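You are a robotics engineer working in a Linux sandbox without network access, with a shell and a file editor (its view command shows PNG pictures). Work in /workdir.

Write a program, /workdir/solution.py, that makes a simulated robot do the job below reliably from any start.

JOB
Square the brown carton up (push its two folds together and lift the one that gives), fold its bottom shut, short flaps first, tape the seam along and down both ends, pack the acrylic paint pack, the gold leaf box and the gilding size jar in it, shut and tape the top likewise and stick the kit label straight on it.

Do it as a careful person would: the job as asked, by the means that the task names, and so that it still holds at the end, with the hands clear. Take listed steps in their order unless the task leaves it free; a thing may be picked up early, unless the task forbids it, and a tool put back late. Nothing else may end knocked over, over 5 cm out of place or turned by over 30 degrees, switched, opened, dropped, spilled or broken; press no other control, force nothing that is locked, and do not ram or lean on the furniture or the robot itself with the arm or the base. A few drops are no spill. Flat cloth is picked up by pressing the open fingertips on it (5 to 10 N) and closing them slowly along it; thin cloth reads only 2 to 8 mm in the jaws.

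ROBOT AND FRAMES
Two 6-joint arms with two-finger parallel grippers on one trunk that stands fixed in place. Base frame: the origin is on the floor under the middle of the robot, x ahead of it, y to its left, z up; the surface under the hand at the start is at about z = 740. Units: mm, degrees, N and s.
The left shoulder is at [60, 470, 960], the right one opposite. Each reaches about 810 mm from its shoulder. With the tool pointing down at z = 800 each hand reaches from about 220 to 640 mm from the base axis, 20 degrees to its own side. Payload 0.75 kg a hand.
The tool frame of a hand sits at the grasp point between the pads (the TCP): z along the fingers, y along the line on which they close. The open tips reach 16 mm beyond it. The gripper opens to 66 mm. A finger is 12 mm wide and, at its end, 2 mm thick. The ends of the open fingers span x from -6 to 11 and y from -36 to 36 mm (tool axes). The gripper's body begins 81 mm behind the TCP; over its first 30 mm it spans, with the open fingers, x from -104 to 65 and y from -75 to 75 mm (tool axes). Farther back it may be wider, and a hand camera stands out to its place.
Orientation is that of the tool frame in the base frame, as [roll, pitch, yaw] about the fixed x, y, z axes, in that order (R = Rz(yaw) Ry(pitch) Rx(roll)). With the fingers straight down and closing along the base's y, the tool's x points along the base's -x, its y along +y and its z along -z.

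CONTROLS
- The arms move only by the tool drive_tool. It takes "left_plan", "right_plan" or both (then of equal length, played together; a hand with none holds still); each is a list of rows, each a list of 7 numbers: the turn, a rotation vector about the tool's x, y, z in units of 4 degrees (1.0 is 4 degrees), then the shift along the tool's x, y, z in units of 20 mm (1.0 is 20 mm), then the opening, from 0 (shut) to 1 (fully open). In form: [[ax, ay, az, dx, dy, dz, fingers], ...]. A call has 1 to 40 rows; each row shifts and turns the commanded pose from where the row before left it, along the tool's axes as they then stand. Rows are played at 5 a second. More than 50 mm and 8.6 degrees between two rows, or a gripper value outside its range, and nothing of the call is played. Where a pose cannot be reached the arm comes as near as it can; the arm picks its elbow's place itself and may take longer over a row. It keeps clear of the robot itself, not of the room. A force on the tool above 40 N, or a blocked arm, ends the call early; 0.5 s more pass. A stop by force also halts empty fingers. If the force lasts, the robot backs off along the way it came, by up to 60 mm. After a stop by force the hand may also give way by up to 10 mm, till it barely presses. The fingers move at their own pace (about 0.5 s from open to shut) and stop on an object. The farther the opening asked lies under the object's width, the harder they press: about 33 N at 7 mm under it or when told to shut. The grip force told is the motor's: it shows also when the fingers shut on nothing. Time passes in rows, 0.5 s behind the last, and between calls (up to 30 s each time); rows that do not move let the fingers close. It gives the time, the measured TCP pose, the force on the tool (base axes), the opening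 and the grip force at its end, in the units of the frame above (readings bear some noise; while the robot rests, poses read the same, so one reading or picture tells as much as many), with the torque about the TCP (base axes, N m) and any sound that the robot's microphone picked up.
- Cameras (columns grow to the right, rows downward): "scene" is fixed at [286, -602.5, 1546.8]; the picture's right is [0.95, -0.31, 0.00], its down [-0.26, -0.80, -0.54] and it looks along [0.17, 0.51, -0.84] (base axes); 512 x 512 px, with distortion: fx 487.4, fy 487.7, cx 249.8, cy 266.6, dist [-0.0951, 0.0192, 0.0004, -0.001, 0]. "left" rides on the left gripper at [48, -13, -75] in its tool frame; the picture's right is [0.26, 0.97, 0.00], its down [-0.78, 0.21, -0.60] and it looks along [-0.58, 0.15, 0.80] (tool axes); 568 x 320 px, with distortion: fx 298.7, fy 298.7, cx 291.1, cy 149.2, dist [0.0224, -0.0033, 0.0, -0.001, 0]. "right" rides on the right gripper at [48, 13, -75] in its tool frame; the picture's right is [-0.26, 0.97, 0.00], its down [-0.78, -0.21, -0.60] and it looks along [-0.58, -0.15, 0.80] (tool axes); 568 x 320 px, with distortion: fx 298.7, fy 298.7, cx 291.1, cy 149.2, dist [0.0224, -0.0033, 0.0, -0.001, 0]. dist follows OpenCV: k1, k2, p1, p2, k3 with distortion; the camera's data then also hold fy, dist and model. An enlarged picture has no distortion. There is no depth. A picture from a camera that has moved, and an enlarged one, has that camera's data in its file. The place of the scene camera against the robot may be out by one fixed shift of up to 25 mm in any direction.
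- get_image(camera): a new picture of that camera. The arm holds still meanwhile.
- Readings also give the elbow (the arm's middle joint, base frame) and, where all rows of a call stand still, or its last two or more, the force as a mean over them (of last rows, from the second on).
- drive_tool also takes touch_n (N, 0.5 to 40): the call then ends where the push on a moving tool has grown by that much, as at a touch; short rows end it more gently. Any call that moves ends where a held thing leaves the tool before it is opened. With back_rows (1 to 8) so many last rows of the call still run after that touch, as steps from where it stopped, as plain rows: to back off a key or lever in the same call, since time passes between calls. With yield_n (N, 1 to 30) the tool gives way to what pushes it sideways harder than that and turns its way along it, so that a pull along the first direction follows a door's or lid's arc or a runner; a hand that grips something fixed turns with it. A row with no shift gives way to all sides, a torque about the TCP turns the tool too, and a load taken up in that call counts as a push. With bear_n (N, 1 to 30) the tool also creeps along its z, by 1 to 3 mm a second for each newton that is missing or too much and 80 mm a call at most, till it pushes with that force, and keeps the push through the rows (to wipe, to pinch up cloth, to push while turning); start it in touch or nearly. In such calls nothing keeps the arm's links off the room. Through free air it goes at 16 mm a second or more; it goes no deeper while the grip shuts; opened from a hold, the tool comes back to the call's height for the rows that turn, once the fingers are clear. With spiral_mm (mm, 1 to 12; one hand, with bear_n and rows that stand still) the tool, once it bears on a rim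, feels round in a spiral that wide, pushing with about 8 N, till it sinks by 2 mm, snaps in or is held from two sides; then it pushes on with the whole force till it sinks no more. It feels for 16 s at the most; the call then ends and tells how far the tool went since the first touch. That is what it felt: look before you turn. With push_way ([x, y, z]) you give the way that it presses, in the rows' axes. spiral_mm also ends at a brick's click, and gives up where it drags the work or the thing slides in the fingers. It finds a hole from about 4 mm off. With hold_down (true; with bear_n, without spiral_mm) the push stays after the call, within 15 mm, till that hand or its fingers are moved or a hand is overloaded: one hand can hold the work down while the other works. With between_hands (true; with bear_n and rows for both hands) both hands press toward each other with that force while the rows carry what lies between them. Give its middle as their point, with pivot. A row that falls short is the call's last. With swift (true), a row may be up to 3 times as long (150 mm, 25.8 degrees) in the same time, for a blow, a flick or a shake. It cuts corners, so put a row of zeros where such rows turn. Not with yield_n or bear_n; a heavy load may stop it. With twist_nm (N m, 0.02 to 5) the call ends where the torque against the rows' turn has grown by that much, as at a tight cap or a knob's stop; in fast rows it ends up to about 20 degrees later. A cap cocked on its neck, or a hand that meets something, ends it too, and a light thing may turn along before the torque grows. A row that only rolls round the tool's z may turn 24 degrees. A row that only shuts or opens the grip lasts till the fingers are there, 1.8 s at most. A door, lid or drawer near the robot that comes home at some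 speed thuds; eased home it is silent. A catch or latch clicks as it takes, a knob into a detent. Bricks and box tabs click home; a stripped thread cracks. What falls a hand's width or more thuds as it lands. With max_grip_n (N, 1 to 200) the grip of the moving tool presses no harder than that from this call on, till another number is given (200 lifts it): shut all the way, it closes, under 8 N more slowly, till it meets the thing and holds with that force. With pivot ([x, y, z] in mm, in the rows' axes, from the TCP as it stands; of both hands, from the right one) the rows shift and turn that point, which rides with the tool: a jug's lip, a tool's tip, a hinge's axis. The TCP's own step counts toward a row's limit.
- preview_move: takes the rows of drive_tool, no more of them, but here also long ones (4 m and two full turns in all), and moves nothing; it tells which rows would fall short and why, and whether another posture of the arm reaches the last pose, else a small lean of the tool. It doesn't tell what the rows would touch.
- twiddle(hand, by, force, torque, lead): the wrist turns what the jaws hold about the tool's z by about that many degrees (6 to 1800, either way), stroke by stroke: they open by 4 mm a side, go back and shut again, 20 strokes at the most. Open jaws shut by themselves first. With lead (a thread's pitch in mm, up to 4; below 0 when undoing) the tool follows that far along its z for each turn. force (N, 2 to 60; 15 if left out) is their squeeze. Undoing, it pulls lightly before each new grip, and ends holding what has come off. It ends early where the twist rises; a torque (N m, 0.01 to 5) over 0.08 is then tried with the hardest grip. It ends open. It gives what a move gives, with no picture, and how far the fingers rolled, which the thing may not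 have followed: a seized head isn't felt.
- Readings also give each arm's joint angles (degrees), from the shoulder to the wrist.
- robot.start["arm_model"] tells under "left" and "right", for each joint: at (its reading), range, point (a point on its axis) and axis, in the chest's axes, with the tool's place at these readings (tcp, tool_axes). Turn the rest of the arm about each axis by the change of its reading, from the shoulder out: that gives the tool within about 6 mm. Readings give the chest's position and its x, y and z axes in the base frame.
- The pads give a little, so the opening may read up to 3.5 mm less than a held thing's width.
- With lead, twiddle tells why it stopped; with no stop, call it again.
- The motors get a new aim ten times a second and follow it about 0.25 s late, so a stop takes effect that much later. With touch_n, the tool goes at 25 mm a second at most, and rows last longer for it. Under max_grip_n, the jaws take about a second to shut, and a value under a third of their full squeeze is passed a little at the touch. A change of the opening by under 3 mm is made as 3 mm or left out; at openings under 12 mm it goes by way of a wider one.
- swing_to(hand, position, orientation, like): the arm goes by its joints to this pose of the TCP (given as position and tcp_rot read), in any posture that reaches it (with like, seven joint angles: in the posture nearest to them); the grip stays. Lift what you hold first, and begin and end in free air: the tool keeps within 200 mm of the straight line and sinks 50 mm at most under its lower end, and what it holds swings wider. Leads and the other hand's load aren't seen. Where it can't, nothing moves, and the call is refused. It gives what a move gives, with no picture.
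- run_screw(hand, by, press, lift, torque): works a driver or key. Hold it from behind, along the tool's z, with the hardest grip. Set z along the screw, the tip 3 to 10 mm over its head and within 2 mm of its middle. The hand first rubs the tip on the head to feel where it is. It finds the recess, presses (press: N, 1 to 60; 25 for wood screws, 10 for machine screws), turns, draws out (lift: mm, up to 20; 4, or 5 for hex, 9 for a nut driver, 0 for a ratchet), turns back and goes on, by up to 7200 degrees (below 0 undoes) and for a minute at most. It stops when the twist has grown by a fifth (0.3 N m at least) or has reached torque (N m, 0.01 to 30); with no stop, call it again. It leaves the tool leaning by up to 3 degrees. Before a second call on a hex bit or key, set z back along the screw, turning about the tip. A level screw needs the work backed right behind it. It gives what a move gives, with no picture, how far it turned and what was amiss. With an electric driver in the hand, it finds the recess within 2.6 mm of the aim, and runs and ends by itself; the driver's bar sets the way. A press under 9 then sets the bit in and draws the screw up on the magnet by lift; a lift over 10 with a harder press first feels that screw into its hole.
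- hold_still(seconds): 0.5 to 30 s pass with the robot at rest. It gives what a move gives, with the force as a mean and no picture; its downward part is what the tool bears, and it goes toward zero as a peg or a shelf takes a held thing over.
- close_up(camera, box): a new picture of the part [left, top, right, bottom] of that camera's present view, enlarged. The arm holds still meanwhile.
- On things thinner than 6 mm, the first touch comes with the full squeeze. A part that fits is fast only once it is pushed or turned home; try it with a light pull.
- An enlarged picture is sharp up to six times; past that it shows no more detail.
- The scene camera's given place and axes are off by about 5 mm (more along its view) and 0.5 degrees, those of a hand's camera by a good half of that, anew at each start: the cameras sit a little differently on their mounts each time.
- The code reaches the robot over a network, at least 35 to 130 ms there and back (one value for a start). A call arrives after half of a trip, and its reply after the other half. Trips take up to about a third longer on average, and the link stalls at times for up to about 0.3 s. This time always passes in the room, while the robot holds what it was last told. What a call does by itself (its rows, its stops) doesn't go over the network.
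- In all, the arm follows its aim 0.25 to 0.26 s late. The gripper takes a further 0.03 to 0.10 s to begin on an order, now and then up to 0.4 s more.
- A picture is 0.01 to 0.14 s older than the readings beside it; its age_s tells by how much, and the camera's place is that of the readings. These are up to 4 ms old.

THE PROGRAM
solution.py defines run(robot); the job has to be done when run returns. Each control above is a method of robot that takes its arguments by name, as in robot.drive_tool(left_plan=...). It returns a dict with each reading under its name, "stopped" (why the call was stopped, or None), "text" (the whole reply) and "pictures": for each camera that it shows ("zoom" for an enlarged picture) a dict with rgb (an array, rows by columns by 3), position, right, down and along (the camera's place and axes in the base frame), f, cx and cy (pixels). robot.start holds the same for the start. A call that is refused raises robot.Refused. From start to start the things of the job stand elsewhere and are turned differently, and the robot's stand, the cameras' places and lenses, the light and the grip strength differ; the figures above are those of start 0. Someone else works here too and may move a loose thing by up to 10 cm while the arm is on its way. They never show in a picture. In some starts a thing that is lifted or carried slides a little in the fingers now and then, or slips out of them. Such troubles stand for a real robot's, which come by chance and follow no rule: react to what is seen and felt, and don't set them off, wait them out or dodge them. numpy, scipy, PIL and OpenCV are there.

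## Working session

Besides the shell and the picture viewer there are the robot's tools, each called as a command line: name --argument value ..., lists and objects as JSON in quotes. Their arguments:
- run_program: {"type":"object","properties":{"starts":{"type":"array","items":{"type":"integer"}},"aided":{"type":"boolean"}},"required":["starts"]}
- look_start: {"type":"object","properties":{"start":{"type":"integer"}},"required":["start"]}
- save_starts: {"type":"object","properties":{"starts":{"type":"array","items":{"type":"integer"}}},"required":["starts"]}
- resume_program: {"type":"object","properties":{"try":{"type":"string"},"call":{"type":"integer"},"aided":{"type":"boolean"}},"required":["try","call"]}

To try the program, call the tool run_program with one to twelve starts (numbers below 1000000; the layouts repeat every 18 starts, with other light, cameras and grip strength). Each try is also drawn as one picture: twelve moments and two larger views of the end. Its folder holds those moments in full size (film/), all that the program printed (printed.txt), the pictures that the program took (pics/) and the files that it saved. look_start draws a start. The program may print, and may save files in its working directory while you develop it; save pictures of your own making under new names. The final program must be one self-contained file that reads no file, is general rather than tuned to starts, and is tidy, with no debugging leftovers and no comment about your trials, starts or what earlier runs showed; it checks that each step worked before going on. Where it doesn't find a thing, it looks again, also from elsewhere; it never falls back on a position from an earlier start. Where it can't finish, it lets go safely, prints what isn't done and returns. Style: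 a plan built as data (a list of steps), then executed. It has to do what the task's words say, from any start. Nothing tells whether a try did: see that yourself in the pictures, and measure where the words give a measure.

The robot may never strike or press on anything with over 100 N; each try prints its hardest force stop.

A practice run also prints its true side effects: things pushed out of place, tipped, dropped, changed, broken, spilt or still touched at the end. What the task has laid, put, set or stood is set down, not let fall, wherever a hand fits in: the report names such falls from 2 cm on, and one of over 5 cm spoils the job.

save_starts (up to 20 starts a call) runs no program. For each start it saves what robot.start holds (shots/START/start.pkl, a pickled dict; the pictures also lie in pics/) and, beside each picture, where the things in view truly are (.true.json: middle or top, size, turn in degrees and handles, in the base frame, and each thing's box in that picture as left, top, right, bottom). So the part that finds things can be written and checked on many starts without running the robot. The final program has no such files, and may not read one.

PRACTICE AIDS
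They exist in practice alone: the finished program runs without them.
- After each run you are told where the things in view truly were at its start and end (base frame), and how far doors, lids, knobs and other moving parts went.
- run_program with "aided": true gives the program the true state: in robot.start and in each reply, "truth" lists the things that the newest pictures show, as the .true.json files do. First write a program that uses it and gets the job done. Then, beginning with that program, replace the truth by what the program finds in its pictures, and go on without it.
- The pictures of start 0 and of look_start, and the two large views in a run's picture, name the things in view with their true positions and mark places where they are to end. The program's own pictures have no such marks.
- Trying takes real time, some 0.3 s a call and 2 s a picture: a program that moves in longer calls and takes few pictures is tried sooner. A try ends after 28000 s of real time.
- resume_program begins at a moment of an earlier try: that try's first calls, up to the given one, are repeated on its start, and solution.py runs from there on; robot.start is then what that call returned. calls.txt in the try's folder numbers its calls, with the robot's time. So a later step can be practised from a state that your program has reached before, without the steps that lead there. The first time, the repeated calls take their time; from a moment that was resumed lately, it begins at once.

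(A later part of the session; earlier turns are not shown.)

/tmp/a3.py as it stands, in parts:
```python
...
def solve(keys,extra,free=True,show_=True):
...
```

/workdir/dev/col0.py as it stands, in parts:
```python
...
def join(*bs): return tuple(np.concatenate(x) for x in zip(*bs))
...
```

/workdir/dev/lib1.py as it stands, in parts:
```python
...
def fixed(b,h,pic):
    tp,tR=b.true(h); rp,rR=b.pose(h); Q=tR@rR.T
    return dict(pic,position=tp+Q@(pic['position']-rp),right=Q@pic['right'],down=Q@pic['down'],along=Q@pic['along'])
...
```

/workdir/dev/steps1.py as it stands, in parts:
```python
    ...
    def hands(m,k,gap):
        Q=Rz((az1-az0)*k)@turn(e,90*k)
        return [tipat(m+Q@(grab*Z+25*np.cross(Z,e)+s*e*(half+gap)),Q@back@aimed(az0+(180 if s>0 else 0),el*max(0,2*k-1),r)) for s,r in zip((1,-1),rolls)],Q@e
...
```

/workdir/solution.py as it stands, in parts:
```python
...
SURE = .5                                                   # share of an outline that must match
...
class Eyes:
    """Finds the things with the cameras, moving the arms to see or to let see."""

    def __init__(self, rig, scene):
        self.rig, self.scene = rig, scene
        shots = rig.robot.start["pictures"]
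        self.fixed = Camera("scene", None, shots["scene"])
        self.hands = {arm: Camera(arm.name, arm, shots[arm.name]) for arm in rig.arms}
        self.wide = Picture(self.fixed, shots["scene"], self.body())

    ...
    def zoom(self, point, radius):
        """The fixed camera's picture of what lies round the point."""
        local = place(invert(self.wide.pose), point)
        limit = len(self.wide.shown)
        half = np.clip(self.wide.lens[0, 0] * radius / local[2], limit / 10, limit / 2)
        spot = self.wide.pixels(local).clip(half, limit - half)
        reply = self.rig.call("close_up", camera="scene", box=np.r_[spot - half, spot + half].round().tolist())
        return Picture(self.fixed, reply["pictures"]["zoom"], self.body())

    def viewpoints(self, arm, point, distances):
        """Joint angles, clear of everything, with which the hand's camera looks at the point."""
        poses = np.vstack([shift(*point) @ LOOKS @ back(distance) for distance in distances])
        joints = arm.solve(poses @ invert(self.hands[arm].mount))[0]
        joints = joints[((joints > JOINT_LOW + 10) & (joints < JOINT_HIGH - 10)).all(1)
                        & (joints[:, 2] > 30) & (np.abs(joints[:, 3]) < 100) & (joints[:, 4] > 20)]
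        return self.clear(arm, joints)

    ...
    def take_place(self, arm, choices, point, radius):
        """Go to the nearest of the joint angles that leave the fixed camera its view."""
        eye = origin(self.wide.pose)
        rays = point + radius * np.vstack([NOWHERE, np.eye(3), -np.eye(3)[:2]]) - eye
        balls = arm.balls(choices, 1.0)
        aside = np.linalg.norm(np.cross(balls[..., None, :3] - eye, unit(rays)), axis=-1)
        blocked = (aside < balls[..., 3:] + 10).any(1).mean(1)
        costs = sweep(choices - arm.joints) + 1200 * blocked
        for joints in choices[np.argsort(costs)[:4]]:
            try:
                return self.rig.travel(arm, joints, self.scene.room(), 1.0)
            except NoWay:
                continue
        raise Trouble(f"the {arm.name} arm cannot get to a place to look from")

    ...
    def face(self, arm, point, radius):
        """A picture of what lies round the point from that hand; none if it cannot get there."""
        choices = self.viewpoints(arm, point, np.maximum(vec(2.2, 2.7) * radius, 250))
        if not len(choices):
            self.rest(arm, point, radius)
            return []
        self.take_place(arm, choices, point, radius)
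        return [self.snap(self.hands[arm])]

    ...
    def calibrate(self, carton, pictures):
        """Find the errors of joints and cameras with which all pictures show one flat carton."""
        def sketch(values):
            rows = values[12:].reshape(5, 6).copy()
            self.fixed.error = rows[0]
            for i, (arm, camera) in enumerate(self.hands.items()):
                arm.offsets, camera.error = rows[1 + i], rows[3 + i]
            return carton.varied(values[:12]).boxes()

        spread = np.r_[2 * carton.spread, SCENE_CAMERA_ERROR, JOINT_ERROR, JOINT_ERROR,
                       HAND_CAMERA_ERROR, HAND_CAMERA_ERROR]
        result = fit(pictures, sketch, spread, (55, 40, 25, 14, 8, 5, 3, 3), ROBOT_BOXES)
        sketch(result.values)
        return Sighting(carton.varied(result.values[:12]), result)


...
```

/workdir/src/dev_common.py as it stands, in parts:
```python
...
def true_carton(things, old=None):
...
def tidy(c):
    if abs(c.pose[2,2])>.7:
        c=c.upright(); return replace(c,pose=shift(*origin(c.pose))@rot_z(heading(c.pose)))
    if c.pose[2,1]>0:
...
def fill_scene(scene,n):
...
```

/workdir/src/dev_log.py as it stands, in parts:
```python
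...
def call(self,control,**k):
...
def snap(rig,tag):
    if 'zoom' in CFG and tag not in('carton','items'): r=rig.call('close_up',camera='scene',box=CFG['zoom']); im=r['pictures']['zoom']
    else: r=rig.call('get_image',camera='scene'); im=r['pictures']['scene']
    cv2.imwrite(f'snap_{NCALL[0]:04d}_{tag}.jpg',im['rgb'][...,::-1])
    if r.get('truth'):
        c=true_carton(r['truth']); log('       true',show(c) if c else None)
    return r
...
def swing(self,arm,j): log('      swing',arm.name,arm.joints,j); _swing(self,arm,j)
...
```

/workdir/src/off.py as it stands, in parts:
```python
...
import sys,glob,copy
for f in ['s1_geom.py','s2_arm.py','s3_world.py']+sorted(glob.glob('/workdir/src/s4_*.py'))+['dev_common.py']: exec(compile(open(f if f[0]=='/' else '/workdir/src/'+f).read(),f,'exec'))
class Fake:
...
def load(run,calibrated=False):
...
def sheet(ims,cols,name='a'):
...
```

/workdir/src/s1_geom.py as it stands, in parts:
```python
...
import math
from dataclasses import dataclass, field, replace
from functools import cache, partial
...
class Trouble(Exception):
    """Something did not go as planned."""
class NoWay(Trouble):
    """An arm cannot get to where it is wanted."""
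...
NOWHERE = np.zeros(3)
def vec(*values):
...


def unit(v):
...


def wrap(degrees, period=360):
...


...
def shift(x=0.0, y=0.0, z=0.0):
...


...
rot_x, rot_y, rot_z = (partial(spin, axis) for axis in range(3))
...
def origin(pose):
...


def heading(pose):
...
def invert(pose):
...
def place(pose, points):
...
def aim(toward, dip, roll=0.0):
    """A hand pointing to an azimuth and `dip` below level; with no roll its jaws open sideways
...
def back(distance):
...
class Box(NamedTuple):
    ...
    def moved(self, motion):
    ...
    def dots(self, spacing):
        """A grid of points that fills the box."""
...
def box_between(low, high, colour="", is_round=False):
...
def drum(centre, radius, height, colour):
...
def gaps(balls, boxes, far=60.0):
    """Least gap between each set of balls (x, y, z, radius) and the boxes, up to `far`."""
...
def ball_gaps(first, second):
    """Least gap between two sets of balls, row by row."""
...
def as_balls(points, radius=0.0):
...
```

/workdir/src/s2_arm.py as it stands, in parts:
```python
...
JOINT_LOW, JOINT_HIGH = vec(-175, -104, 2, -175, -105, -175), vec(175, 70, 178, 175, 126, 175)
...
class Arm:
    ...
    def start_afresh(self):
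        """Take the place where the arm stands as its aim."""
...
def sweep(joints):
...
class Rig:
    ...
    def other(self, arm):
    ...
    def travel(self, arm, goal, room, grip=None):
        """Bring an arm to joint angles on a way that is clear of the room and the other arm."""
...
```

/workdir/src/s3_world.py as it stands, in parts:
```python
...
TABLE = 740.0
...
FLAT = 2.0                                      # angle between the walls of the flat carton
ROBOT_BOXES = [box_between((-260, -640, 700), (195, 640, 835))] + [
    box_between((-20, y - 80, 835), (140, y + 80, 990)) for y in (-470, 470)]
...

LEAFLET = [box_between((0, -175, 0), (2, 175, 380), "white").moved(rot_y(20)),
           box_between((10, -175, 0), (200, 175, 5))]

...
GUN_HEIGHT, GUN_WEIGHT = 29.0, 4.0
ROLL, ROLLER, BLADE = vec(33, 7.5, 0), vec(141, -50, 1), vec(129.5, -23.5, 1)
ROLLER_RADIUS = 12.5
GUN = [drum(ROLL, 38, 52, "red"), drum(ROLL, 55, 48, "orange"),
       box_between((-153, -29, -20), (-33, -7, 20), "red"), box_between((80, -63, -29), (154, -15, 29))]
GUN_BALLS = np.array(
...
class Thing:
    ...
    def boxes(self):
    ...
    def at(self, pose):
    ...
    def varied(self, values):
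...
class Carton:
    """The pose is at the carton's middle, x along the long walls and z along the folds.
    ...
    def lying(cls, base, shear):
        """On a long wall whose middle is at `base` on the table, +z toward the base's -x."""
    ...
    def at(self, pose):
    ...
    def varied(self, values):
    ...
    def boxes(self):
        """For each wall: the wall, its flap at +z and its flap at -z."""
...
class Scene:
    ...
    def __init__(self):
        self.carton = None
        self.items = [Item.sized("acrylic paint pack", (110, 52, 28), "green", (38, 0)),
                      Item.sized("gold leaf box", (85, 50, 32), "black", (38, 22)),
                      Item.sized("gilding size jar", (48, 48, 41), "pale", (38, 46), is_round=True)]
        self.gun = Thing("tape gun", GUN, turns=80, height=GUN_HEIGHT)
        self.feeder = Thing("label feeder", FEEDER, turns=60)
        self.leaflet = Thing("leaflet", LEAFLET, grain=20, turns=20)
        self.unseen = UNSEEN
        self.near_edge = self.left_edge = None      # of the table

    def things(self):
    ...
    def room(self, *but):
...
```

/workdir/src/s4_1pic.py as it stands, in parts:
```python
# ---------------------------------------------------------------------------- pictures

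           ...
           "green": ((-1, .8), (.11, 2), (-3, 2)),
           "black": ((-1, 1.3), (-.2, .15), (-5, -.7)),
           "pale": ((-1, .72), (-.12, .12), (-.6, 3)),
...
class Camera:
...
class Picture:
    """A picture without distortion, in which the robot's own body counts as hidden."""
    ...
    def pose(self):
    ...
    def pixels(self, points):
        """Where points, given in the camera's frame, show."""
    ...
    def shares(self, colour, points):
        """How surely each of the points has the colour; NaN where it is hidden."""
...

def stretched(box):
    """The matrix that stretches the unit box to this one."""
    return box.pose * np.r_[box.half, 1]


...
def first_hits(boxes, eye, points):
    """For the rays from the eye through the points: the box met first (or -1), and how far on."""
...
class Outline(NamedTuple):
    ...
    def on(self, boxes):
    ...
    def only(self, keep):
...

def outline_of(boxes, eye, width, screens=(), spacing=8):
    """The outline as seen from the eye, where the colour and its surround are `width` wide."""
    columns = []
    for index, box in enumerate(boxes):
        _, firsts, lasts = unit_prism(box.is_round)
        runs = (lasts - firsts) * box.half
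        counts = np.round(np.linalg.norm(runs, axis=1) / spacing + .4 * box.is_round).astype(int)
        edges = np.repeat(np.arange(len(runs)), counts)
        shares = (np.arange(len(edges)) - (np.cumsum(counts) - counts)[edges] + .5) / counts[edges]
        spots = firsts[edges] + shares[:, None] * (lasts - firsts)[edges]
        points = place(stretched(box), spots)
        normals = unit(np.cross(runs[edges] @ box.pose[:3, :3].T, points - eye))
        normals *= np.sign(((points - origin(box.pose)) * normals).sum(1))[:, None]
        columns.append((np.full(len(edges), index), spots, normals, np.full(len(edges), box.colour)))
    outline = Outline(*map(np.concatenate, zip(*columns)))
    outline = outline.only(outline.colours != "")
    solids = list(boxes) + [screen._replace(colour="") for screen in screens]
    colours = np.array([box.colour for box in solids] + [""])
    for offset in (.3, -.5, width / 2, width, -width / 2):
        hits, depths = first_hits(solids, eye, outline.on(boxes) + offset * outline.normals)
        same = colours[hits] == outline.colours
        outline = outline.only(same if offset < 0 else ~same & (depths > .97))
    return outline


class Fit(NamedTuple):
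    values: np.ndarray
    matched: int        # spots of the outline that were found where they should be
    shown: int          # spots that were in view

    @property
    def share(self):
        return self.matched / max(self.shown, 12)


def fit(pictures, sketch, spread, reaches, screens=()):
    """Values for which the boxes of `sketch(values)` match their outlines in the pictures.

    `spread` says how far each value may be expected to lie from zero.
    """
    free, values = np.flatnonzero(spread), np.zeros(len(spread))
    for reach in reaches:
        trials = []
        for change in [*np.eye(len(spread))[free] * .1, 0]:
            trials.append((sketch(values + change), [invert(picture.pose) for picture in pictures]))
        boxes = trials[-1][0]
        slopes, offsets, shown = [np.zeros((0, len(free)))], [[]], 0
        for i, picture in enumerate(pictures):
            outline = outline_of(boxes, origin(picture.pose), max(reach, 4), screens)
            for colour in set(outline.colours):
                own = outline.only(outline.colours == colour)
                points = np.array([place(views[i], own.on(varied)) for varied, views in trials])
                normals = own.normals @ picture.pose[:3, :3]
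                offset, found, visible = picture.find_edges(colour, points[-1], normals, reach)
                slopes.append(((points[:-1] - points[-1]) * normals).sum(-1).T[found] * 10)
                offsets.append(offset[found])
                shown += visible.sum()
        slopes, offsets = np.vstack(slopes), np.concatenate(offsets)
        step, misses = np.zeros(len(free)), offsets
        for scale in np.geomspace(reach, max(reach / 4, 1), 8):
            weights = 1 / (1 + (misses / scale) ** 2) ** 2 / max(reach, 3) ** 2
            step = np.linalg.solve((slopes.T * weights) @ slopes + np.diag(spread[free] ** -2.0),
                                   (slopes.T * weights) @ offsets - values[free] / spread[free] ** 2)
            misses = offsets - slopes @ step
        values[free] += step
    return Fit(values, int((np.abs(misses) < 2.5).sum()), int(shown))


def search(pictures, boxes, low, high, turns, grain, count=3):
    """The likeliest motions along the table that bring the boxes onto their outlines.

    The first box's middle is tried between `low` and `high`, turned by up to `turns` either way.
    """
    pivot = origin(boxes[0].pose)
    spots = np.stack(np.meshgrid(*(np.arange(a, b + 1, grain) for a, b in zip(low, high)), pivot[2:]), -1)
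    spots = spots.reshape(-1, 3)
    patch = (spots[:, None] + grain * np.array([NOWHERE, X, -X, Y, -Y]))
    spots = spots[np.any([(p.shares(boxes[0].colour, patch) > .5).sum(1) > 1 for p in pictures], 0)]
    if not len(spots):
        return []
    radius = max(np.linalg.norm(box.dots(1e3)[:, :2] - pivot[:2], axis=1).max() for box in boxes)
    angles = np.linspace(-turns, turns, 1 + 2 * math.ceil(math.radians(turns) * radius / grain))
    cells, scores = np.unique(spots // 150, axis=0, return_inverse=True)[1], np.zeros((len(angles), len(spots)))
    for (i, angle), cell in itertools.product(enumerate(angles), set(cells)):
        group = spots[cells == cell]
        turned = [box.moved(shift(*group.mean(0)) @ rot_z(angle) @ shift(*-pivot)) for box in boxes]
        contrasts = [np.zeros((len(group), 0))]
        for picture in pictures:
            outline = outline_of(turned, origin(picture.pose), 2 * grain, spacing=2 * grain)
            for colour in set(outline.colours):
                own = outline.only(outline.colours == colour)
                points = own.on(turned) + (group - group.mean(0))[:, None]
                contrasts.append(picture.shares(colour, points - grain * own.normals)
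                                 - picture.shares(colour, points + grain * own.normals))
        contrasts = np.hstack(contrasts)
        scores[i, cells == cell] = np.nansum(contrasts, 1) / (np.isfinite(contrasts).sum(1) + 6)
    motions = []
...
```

View /workdir/v/a.jpg

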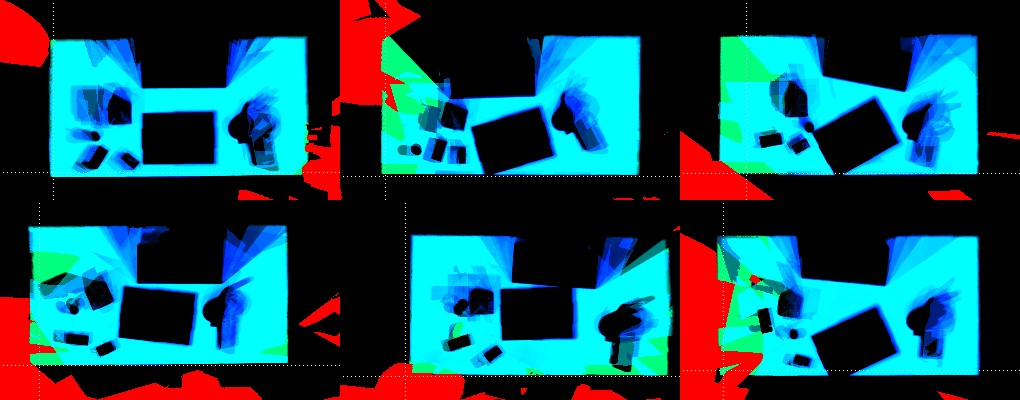

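```bash
cd /workdir/src; export OMP_NUM_THREADS=1 OPENBLAS_NUM_THREADS=1; python - <<'E'
import re
def sub(f,a,b,n=1):
    s=open(f).read(); assert s.count(a)>=1,(f,a); open(f,'w').write(s.replace(a,b) if n==0 else s.replace(a,b,n))
f='s3_world.py'
sub(f,'''LEAFLET = [box_between((0, -175, 0), (2, 175, 380), "white").moved(rot_y(20)),
           box_between((10, -175, 0), (200, 175, 5))]''','''LEAFLET = [box_between((0, -210, 0), (2, 210, 297), "white").moved(rot_y(27.5)),
           box_between((10, -210, 0), (193, 210, 5))]''')
sub(f,'vec(33, 7.5, 0)','vec(36.5, 10, 0)')
sub(f,'''GUN = [drum(ROLL, 38, 52, "red"), drum(ROLL, 55, 48, "orange"),
       box_between((-153, -29, -20), (-33, -7, 20), "red"), box_between((80, -63, -29), (154, -15, 29))]''','''GUN = [drum(ROLL, 36, 52, "red"), drum(ROLL, 52, 49, "orange"),
       box_between((-151, -27.5, -16), (-25, -8, 16), "red"), box_between((80, -63, -29), (154, -15, 29))]''')
sub(f,'"black", (38, 22)','"glossy", (38, 22)')
sub(f,'''        self.near_edge = self.left_edge = None      # of the table
''','''        self.near_edge, self.left_edge = 200.0, 500.0       # of the table

    @property
    def table(self):
        return box_between((self.near_edge, self.left_edge - 1300, TABLE - 20),
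                           (self.near_edge + 700, self.left_edge, TABLE), "table")
''')
f='s4_1pic.py'
sub(f,'"black": ((-1, 1.3), (-.2, .15), (-5, -.7)),','"glossy": ((-1, 4), (-2, 2), (-5, 4)),')
sub(f,'''def outline_of(boxes, eye, width, screens=(), spacing=8):
    """The outline as seen from the eye, where the colour and its surround are `width` wide."""''','''def outline_of(boxes, eye, width, others, spacing=8):
    """The outline as seen from the eye, where the colour and its surround are `width` wide.

    Only the table among the other boxes counts as a surround.
    """''')
sub(f,'''    solids = list(boxes) + [screen._replace(colour="") for screen in screens]
    colours = np.array([box.colour for box in solids] + [""])
    for offset in (.3, -.5, width / 2, width, -width / 2):
        hits, depths = first_hits(solids, eye, outline.on(boxes) + offset * outline.normals)
        same = colours[hits] == outline.colours
        outline = outline.only(same if offset < 0 else ~same & (depths > .97))
    return outline''','''    colours = np.array([box.colour for box in boxes + others] + [""])
    for offset in (.3, -.5, width / 2, width, -width / 2):
        hits, depths = first_hits(boxes + others, eye, outline.on(boxes) + offset * outline.normals)
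        own, same = (hits >= 0) & (hits < len(boxes)), colours[hits] == outline.colours
        surround = (colours[hits] == "table") | own & ~same & (depths > .97)
        outline = outline.only(own & same if offset < 0 else surround)
    return outline''')
sub(f,'''    shown: int          # spots that were in view

    @property
    def share(self):
        return self.matched / max(self.shown, 12)


def fit(pictures, sketch, spread, reaches, screens=()):''','''    shown: int          # spots that were in view
    doubt: float        # of the first two values

    @property
    def share(self):
        return (self.matched + 2) / (self.shown + 4)

    @property
    def score(self):
        return 2 * self.matched - self.shown

    @property
    def sure(self):
        return self.share > SURE and self.doubt < 1.3


def fit(pictures, sketch, spread, reaches, others):''')
sub(f,'max(reach, 4), screens)','max(reach, 4), others)')
sub(f,'''            step = np.linalg.solve((slopes.T * weights) @ slopes + np.diag(spread[free] ** -2.0),
                                   (slopes.T * weights) @ offsets - values[free] / spread[free] ** 2)
''','''            doubts = np.linalg.inv((slopes.T * weights) @ slopes + np.diag(spread[free] ** -2.0))
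            step = doubts @ ((slopes.T * weights) @ offsets - values[free] / spread[free] ** 2)
''')
sub(f,'return Fit(values, int((np.abs(misses) < 2.5).sum()), int(shown))','return Fit(values, int((np.abs(misses) < 3).sum()), int(shown),\n               math.sqrt(np.linalg.norm(doubts[:2, :2], 2)))')
sub(f,'def search(pictures, boxes, low, high, turns, grain, count=3):','def search(pictures, boxes, others, low, high, turns, grain, count=4):')
sub(f,'''    spots = spots.reshape(-1, 3)
''','''    spots = spots.reshape(-1, 3)
    spots = spots[gaps(as_balls(spots[:, None]), [box for box in others if box.colour != "table"]) > 5]
''')
sub(f,'outline_of(turned, origin(picture.pose), 2 * grain, spacing=2 * grain)','outline_of(turned, origin(picture.pose), 2 * grain, [ENDLESS_TABLE], 2 * grain)')
sub(f,'''def stretched(box):''','''SURE = .62      # share of an outline that must match
ENDLESS_TABLE = box_between((-5e3, -5e3, TABLE - 20), (5e3, 5e3, TABLE), "table")


def stretched(box):''')
E
cat > s4_2eyes.py <<'E'
# ---------------------------------------------------------------------------- looking

TABLE_LOW, TABLE_HIGH = vec(220, -720), vec(900, 480)       # where things may lie
LOOKOUTS = (((400, 80), (420, 280), (460, -470), (600, -200)),
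            ((540, 180), (320, 200), (350, -600), (400, -250)),
            ((420, -60), (540, 380), (560, -580), (620, -20)))
LOOKS = np.array([aim(toward, dip, roll) for toward in range(0, 360, 30)
                  for dip in (42, 56, 70, 84) for roll in range(0, 360, 45)])
RESTS = [vec(inward, lean, elbow, 0, 75, 0) for inward in (10, -25, -60, -85)
         for lean, elbow in ((-35, 125), (-15, 95), (-50, 150))]
JOINT_ERROR, HAND_CAMERA_ERROR, SCENE_CAMERA_ERROR = (
    vec(1, 1, 1, 2.5, 2.5, 2.5), vec(2, 2, 3, .3, .3, .3), vec(14, 14, 14, .5, .5, .5))


def extent(thing):
    """The middle of the thing, and how far it reaches from there."""
    corners = np.vstack([box.dots(1e3) for box in thing.boxes()])
    middle = (corners.min(0) + corners.max(0)) / 2
    return middle, np.linalg.norm(corners - middle, axis=1).max()


def offset_between(first, second):
    """How far apart two estimates of a thing are, at the most."""
    corners = np.vstack([box.dots(1e3) for box in first.boxes()])
    return np.linalg.norm(place(second.pose @ invert(first.pose), corners) - corners, axis=1).max()


class Sighting(NamedTuple):
    thing: object
    fit: Fit


def best_sighting(sightings):
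    return max(sightings, key=lambda sighting: sighting.fit.score, default=None)


class Eyes:
    """Finds the things with the cameras, moving the arms to see or to let see."""

    def __init__(self, rig, scene):
        self.rig, self.scene = rig, scene
        shots = rig.robot.start["pictures"]
        self.fixed = Camera("scene", None, shots["scene"])
        self.hands = {arm: Camera(arm.name, arm, shots[arm.name]) for arm in rig.arms}
        self.wide = Picture(self.fixed, shots["scene"], self.body())

    def body(self):
        return np.vstack([arm.body() for arm in self.rig.arms])

    def snap(self, camera):
        shot = self.rig.call("get_image", camera=camera.name)["pictures"][camera.name]
        return Picture(camera, shot, self.body())

    def zoom(self, point, radius):
        """The fixed camera's picture of what lies round the point."""
        local = place(invert(self.wide.pose), point)
        limit = len(self.wide.shown)
        half = np.clip(self.wide.lens[0, 0] * radius / local[2], limit / 10, limit / 2)
        spot = self.wide.pixels(local).clip(half, limit - half)
        reply = self.rig.call("close_up", camera="scene", box=np.r_[spot - half, spot + half].round().tolist())
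        return Picture(self.fixed, reply["pictures"]["zoom"], self.body())

    def glance(self, point, radius):
        """Pictures from those cameras that see the point as the arms stand."""
        def sees(arm):
            local = place(invert(arm.pose @ self.hands[arm].mount), point)
            return local[2] < 550 and np.hypot(*local[:2]) < .7 * local[2] + radius

        return [self.zoom(point, radius + 100)] + [
            self.snap(camera) for arm, camera in self.hands.items() if sees(arm)]

    def viewpoints(self, arm, point, distances):
        """Joint angles, clear of everything, with which the hand's camera looks at the point."""
        poses = np.vstack([shift(*point) @ LOOKS @ back(distance) for distance in distances])
        joints = arm.solve(poses @ invert(self.hands[arm].mount))[0]
        joints = joints[((joints > JOINT_LOW + 10) & (joints < JOINT_HIGH - 10)).all(1)
                        & (joints[:, 2] > 30) & (np.abs(joints[:, 3]) < 100) & (joints[:, 4] > 20)]
        return self.clear(arm, joints)

    def clear(self, arm, joints):
        balls = arm.balls(joints, 1.0)
        return joints[(self.scene.room().gaps(balls, strict=True) > 35)
                      & (ball_gaps(balls, self.rig.other(arm).body()) > 50)]

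    def take_place(self, arm, choices, point, radius):
        """Go to the nearest of the joint angles that leave the fixed camera its view."""
        eye = origin(self.wide.pose)
        rays = point + radius * np.vstack([NOWHERE, np.eye(3), -np.eye(3)[:2]]) - eye
        balls = arm.balls(choices, 1.0)
        aside = np.linalg.norm(np.cross(balls[..., None, :3] - eye, unit(rays)), axis=-1)
        blocked = (aside < balls[..., 3:] + 10).any(1).mean(1)
        costs = sweep(choices - arm.joints) + 1200 * blocked
        for joints in choices[np.argsort(costs)[:4]]:
            with suppress(NoWay):
                return self.rig.travel(arm, joints, self.scene.room(), 1.0)
        raise NoWay(f"the {arm.name} arm cannot get to a place to look from")

    def rest(self, arm, point, radius=150):
        self.take_place(arm, self.clear(arm, np.array(RESTS)), point, radius)

    def face(self, arm, point, radius):
        """A picture of what lies round the point from that hand; none if it cannot get there."""
        choices = self.viewpoints(arm, point, np.maximum(vec(1.7, 2.2, 2.7) * radius, 250))
        if not len(choices):
            self.rest(arm, point, radius)
            return []
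        self.take_place(arm, choices, point, radius)
        return [self.snap(self.hands[arm])]

    def views(self, point, radius, arms):
        pictures = [picture for arm in arms for picture in self.face(arm, point, radius)]
        return pictures + [self.zoom(point, radius + 100)]

    def surroundings(self, thing):
        return [self.scene.table] + ROBOT_BOXES + self.scene.boxes(thing)

    def refine(self, thing, pictures):
        result = fit(pictures, lambda values: thing.varied(values).boxes(), thing.spread,
                     (16, 9, 5, 3), self.surroundings(thing))
        return Sighting(thing.varied(result.values), result)

    def locate(self, thing, pictures, low=TABLE_LOW, high=TABLE_HIGH):
        """Matches for the thing between two corners on the table."""
        motions = search(pictures, thing.boxes(), self.surroundings(thing), low, high,
                         thing.turns, thing.grain)
        return [self.refine(thing.at(motion @ thing.pose), pictures) for motion in motions]

    def sight(self, thing, pictures):
        """The best match where the thing is believed to be or, if that is poor, round there."""
        sightings = [self.refine(thing, pictures)]
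        if sightings[0].fit.share < .8:
            spot = origin(thing.boxes()[0].pose)[:2]
            sightings += self.locate(thing, pictures, spot - 140, spot + 140)
        return best_sighting(sightings)

    def find(self, thing, *rivals, arms=None):
        """Bring the thing's pose up to date; tells if it looks as believed and not as a rival."""
        middle, radius = extent(thing)
        arms = self.rig.arms if arms is None else arms
        for look in (self.glance, partial(self.views, arms=arms)):
            pictures = look(middle, radius)
            believed = self.sight(thing, pictures)
            best = best_sighting([believed] + [self.refine(rival.at(believed.thing.pose), pictures)
                                               for rival in rivals])
            if best.fit.sure:
                vars(thing).update(vars(best.thing))
                return best is believed
        self.discover([thing], arms)
        return True

    def confirm(self, thing, arms=None):
        """Whether the thing is where it was, by what shows as the arms stand."""
        before = replace(thing)
        sighting = self.refine(thing, self.glance(*extent(thing)))
        if sighting.fit.share > SURE and offset_between(thing, sighting.thing) < 8:
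            vars(thing).update(vars(sighting.thing))
        elif sighting.fit.shown > 10:
            self.find(thing, arms=arms)
        return offset_between(before, thing) < 2.5

    def discover(self, things, arms, pictures=()):
        """Search the whole table for the things, from ever more places."""
        missing, pictures = list(things), list(pictures)
        for spots in LOOKOUTS:
            for x, y in spots:
                arm = self.rig.left if y > -100 else self.rig.right
                if arm in arms:
                    pictures += self.face(arm, vec(x, y, TABLE), 160)
            pictures.append(self.snap(self.fixed))
            for thing in list(missing):
                guess = thing if thing.pose is not None else thing.at(shift(z=TABLE + thing.height))
                best = best_sighting(self.locate(guess, pictures))
                if best and best.fit.sure:
                    vars(thing).update(vars(best.thing))
                    missing = [other for other in missing if other is not thing]
            if not missing:
                return pictures
        raise Trouble("cannot find the " + " and the ".join(thing.name for thing in missing))

    def measure_table(self, pictures):
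        xs, ys = np.arange(150, 900, 5.0), np.arange(-900, 650, 5.0)
        grid = np.stack(np.meshgrid(xs, ys, [TABLE], indexing="ij"), -1)[:, :, 0]
        shows = np.any([picture.shares("table", grid) > .6 for picture in pictures], 0)
        self.scene.near_edge = xs[shows.sum(1) > 40].min()
        self.scene.left_edge = ys[shows.sum(0) > 20].max()

    def calibration_views(self, arm, point, count=10):
        """Pictures of what lies at the point from postures that differ much."""
        self.rest(self.rig.other(arm), point)
        choices, chosen = self.viewpoints(arm, point, (300, 350, 400, 470)), [arm.joints]
        for _ in range(min(count, len(choices))):
            apart = np.linalg.norm((choices[:, None] - chosen) * vec(2, 2, 1.5, 1, 1, .6), axis=-1)
            chosen.append(choices[apart.min(1).argmax()])
        chosen, pictures = chosen[1:], []
        while chosen:
            joints = chosen.pop(np.argmin(sweep(np.array(chosen) - arm.joints)))
            with suppress(NoWay):
                self.rig.travel(arm, joints, self.scene.room(), 1.0)
                pictures.append(self.snap(self.hands[arm]))
        return pictures

    def calibrate(self, carton, pictures):
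        """Find the errors of joints and cameras with which all pictures show one flat carton."""
        def sketch(values):
            rows = values[12:].reshape(5, 6).copy()
            self.fixed.error = rows[0]
            for i, (arm, camera) in enumerate(self.hands.items()):
                arm.offsets, camera.error = rows[1 + i], rows[3 + i]
            return carton.varied(values[:12]).boxes()

        spread = np.r_[2 * carton.spread, SCENE_CAMERA_ERROR, JOINT_ERROR, JOINT_ERROR,
                       HAND_CAMERA_ERROR, HAND_CAMERA_ERROR]
        result = fit(pictures, sketch, spread, (55, 40, 25, 14, 8, 5, 3, 3), self.surroundings(carton))
        sketch(result.values)
        for arm in self.rig.arms:
            arm.start_afresh()
        return Sighting(carton.varied(result.values[:12]), result)

    def spot_flat_carton(self):
        """Roughly where the flat carton lies; the cameras need not agree yet."""
        guess = Carton.lying(shift(z=TABLE), FLAT)
        for x, y in ((430, -130), (450, -280), (450, 20)):
            pictures = self.views(vec(x, y, TABLE), 190, self.rig.arms)
            best = best_sighting(s for picture in pictures for s in self.locate(guess, [picture]))
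            if best and best.fit.sure:
                return best.thing
        raise Trouble("cannot find the flat carton")

    def survey(self):
        """Calibrate arms and cameras on the flat carton, then find everything else."""
        scene, arms = self.scene, self.rig.arms
        for arm in arms:
            self.rig.swing(arm, arm.joints)
        carton = self.spot_flat_carton()
        middle = origin(carton.pose)
        pictures = [picture for arm in arms for picture in self.calibration_views(arm, middle)]
        self.rest(self.rig.right, middle)
        pictures.append(self.zoom(middle, 230))
        sighting = self.calibrate(carton, pictures)
        if sighting.fit.share < .85:
            raise Trouble("the pictures of the flat carton do not agree")
        scene.carton = sighting.thing
        self.measure_table(pictures)
        paint, box, jar = scene.items
        pictures += self.discover([scene.feeder, scene.gun, scene.leaflet, paint, jar, box], arms)
        self.measure_table(pictures)
        scene.unseen = []
E
sed -i 's/^from dataclasses/from contextlib import suppress\nfrom dataclasses/' s1_geom.py
cat > /tmp/a5.py <<'E'
exec(open('/workdir/src/off.py').read())
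ims=[]
for run in sys.argv[1:]:
    E,P,D=load(run,True); S=E.scene; S.carton=Carton(**D['guess']).varied(D['values'][:12])
    T=dict(D['truth']); T.update({t['name']:t for t in D['start']['truth']}); tc=tidy(true_carton(D['truth'].values()))
    gauge=S.carton.pose@invert(tc.pose); E.measure_table([p for p in P if p.tag=='cal'])
    pics=[p for p in P if p.tag=='survey']; print(run,len(pics),S.near_edge,S.left_edge)
    for th,name,sym in [(S.feeder,'kit label',360),(S.gun,'red tape gun',360),(S.leaflet,None,360)]+[(S.items[i],S.items[i].name,180) for i in (0,2,1)]:
        t0=time.time(); al=E.locate(th.at(shift(0,0,TABLE+th.height)),pics); s=best_sighting(al)
        if s is None: print('   ',th.name,None); continue
        th.pose=s.thing.pose; c=origin(th.boxes()[0].pose if th is S.feeder else th.pose); e=''
        if name in T: e=(c-place(gauge,T[name]['centre']))[:2],round(float(wrap(heading(th.pose)-T[name]['yaw']-90*(th is S.feeder)-heading(gauge),sym)),1)
        print('   ',th.name[-9:],c[:2].round(),e,f'{s.fit.matched}/{s.fit.shown} {s.fit.share:.2f} d{s.fit.doubt:.1f}',[round(x.fit.share,2) for x in al if np.linalg.norm(origin(x.thing.pose)-origin(th.pose))>10],f'{time.time()-t0:.1f}s')
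E
python /tmp/a5.py 058_start13 059_start20 059_start21 059_start25 059_start29 059_start35 | sed 's/array//'
```

```text
058_start13 5 215.0 450.0
    el feeder [498.  95.] (([ 1.8, -1.2]), -0.2) 120/166 0.72 d1.0 [0.27, 0.26] 6.9s
    tape gun [ 420. -510.] (([0. , 0.8]), 0.1) 265/353 0.75 d0.4 [0.64, 0.65, 0.56] 6.1s
    leaflet [ 656. -222.]  276/295 0.93 d0.4 [0.58, 0.46, 0.54] 3.2s
    aint pack [312. 202.] (([ 1.4, -1.4]), -0.6) 89/102 0.86 d1.0 [0.61, 0.52] 1.2s
     size jar [416. 214.] (([ 2.7, -2. ]), 13.6) 55/67 0.80 d1.2 [0.86, 0.5, 0.82] 1.0s
     leaf box [295.  44.] (([1.7, 0.8]), 2.6) 57/75 0.75 d1.5 [0.38, 0.34] 5.3s
059_start20 5 225.0 290.0
    el feeder [476. 128.] (([ 2.5, -1.2]), -0.2) 131/154 0.84 d0.8 [0.29, 0.35] 6.9s
    tape gun [ 467. -435.] (([0.1, 0.8]), -0.3) 303/364 0.83 d0.5 [0.67, 0.64, 0.67] 5.2s
    leaflet [608. -69.]  230/256 0.89 d0.6 [0.24, 0.31, 0.52] 3.5s
    aint pack [347. 200.] (([ 3.7, -0.7]), 0.2) 113/127 0.88 d0.8 [] 1.1s
     size jar [625. 115.] (([ 284.2, -197.4]), 67.2) 16/19 0.78 d3.5 [0.5, 0.74, 0.85] 0.9s
     leaf box [319.  93.] (([0.7, 0.1]), -0.0) 82/93 0.87 d0.9 [0.87] 5.3s
059_start21 5 225.0 325.0
    el feeder [532. 115.] (([-2.3,  0.7]), 0.0) 187/234 0.79 d0.7 [0.25, 0.35] 8.3s
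    tape gun [ 437. -465.] (([1.3, 1. ]), -0.7) 219/306 0.71 d0.7 [0.5, 0.46, 0.57] 6.9s
    leaflet [ 673. -222.]  211/282 0.74 d0.5 [0.34, 0.34, 0.38] 4.1s
    aint pack [392. 241.] (([1.5, 1.1]), -0.8) 133/149 0.88 d0.6 [0.33] 1.1s
     size jar [456.  48.] (([ 0.5, -1.8]), 82.8) 69/82 0.83 d0.9 [0.78, 0.57, 0.75] 0.9s
     leaf box [362.  92.] (([-1. ,  1.2]), -3.1) 63/87 0.71 d1.2 [] 6.1s
059_start25 5 275.0 545.0
    el feeder [586. 187.] (([-1.4,  0.6]), 0.3) 122/126 0.95 d0.7 [0.32, 0.39] 7.4s
    tape gun [ 502. -377.] (([ 2.1, -1.1]), -0.4) 369/437 0.84 d0.5 [0.61, 0.64, 0.56] 3.7s
    leaflet [ 679. -200.]  237/260 0.91 d0.5 [0.6, 0.61, 0.19] 3.1s
    aint pack [400. 310.] (([-0.1,  0.1]), 1.4) 93/95 0.96 d0.8 [] 1.0s
     size jar [548. 325.] (([-0.8,  0.6]), -60.1) 97/97 0.98 d0.7 [0.74, 0.73, 0.8] 1.0s
     leaf box [352. 170.] (([ 0., -1.]), -1.9) 85/98 0.85 d0.9 [0.67] 5.6s
059_start29 5 225.0 345.0
    el feeder [547. -14.] (([-2.4, -0.5]), 1.5) 180/203 0.88 d0.8 [0.28] 7.4s
    tape gun [ 428. -647.] (([2. , 1.8]), 1.1) 89/127 0.69 d0.8 [0.48, 0.46, 0.53] 4.2s
    leaflet [ 666. -371.]  220/242 0.90 d0.5 [0.38, 0.37, 0.41] 3.3s
    aint pack [380. 100.] (([-2.8, -0.3]), -0.2) 78/98 0.78 d1.3 [0.36, 0.16] 0.8s
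     size jar [546. 105.] (([-2.3,  0.6]), -45.3) 101/108 0.92 d0.8 [0.8, 0.9, 0.5] 0.8s
     leaf box [ 695. -558.] (([ 366.9, -490.1]), 44.2) 17/17 0.90 d4.6 [0.71, 0.51, 0.83] 5.4s
059_start35 5 220.0 505.0
    el feeder [533. 146.] (([-0.1,  0.5]), 0.2) 148/171 0.86 d0.9 [0.23, 0.33] 7.8s
    tape gun [ 457. -492.] (([ 1.2, -0.5]), 0.1) 253/306 0.82 d0.6 [0.58, 0.59, 0.61] 5.4s
    leaflet [ 686. -120.]  188/212 0.88 d0.9 [0.6, 0.6, 0.49] 3.6s
    aint pack [489. 272.] (([ 1. , -1.8]), -0.2) 88/107 0.81 d0.7 [0.19, 0.43, 0.44] 1.0s
     size jar [423. 125.] (([ 0.7, -2.1]), 40.9) 122/123 0.98 d0.8 [0.34, 0.62, 0.62] 1.0s
     leaf box [408.  -7.] (([118.1, -92. ]), 38.3) 10/14 0.67 d5.4 [0.39, 0.54, 0.12] 5.5s
```

```bash
cd /workdir/src; export OMP_NUM_THREADS=1 OPENBLAS_NUM_THREADS=1; wc -l s*.py; grep -n "measure_table" s4_2eyes.py; cat > /tmp/b4.py <<'E'
exec(open('/workdir/src/off.py').read())
ims=[]
for run,i in (('059_start20',2),('059_start29',1),('059_start35',1)):
    E,P,D=load(run,True); S=E.scene; n=int(run.split('start')[1])%18; fill_scene(S,n); S.carton=Carton(**D['guess']).varied(D['values'][:12])
    pics=[p for p in P if p.tag=='survey']; th=S.items[i]
    s=E.refine(th,pics); print(run,th.name,origin(th.pose),s.fit)
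    print([E.refine(th,[p]).fit[1:3] for p in pics])
    for p in pics[:3]:
        im=cv2.undistort(p.shot['rgb'],p.lens,vec(*p.shot.get('dist',[0]*5)))[...,::-1].copy(); im[p.shown<.5]//=2; im[p.shown<.5,0]+=60
        cv2.circle(im,p.pixels(place(invert(p.pose),origin(th.box().pose))).round().astype(int).tolist(),30,(0,0,255),1)
        ims.append(cv2.resize(im,None,fx=220/im.shape[0],fy=220/im.shape[0]))
sheet(ims,3)
E
python /tmp/b4.py
```

```text
  188 s1_geom.py
  431 s2_arm.py
  216 s3_world.py
  280 s4_1pic.py
  247 s4_2eyes.py
  844 s5_steps.py
   34 s6_main.py
 2240 total
180:    def measure_table(self, pictures):
243:        self.measure_table(pictures)
246:        self.measure_table(pictures)
059_start20 gilding size jar [337. 316. 740.] Fit(values=array([ 8.5, -4.1,  0. ]), matched=117, shown=154, doubt=0.7294954523313191)
[(45, 45), (51, 51), (53, 53), (0, 0), (0, 0)]
059_start29 gold leaf box [324. -68. 740.] Fit(values=array([ 0.1,  0.1, -0.4]), matched=4, shown=7, doubt=15.000000000000002)
[(4, 5), (0, 1), (0, 0), (0, 0), (0, 2)]
059_start35 gold leaf box [292.  84. 740.] Fit(values=array([1.3, 3.7, 0.4]), matched=14, shown=37, doubt=2.1265550688264954)
[(15, 24), (7, 14), (0, 0), (0, 0), (0, 0)]
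```

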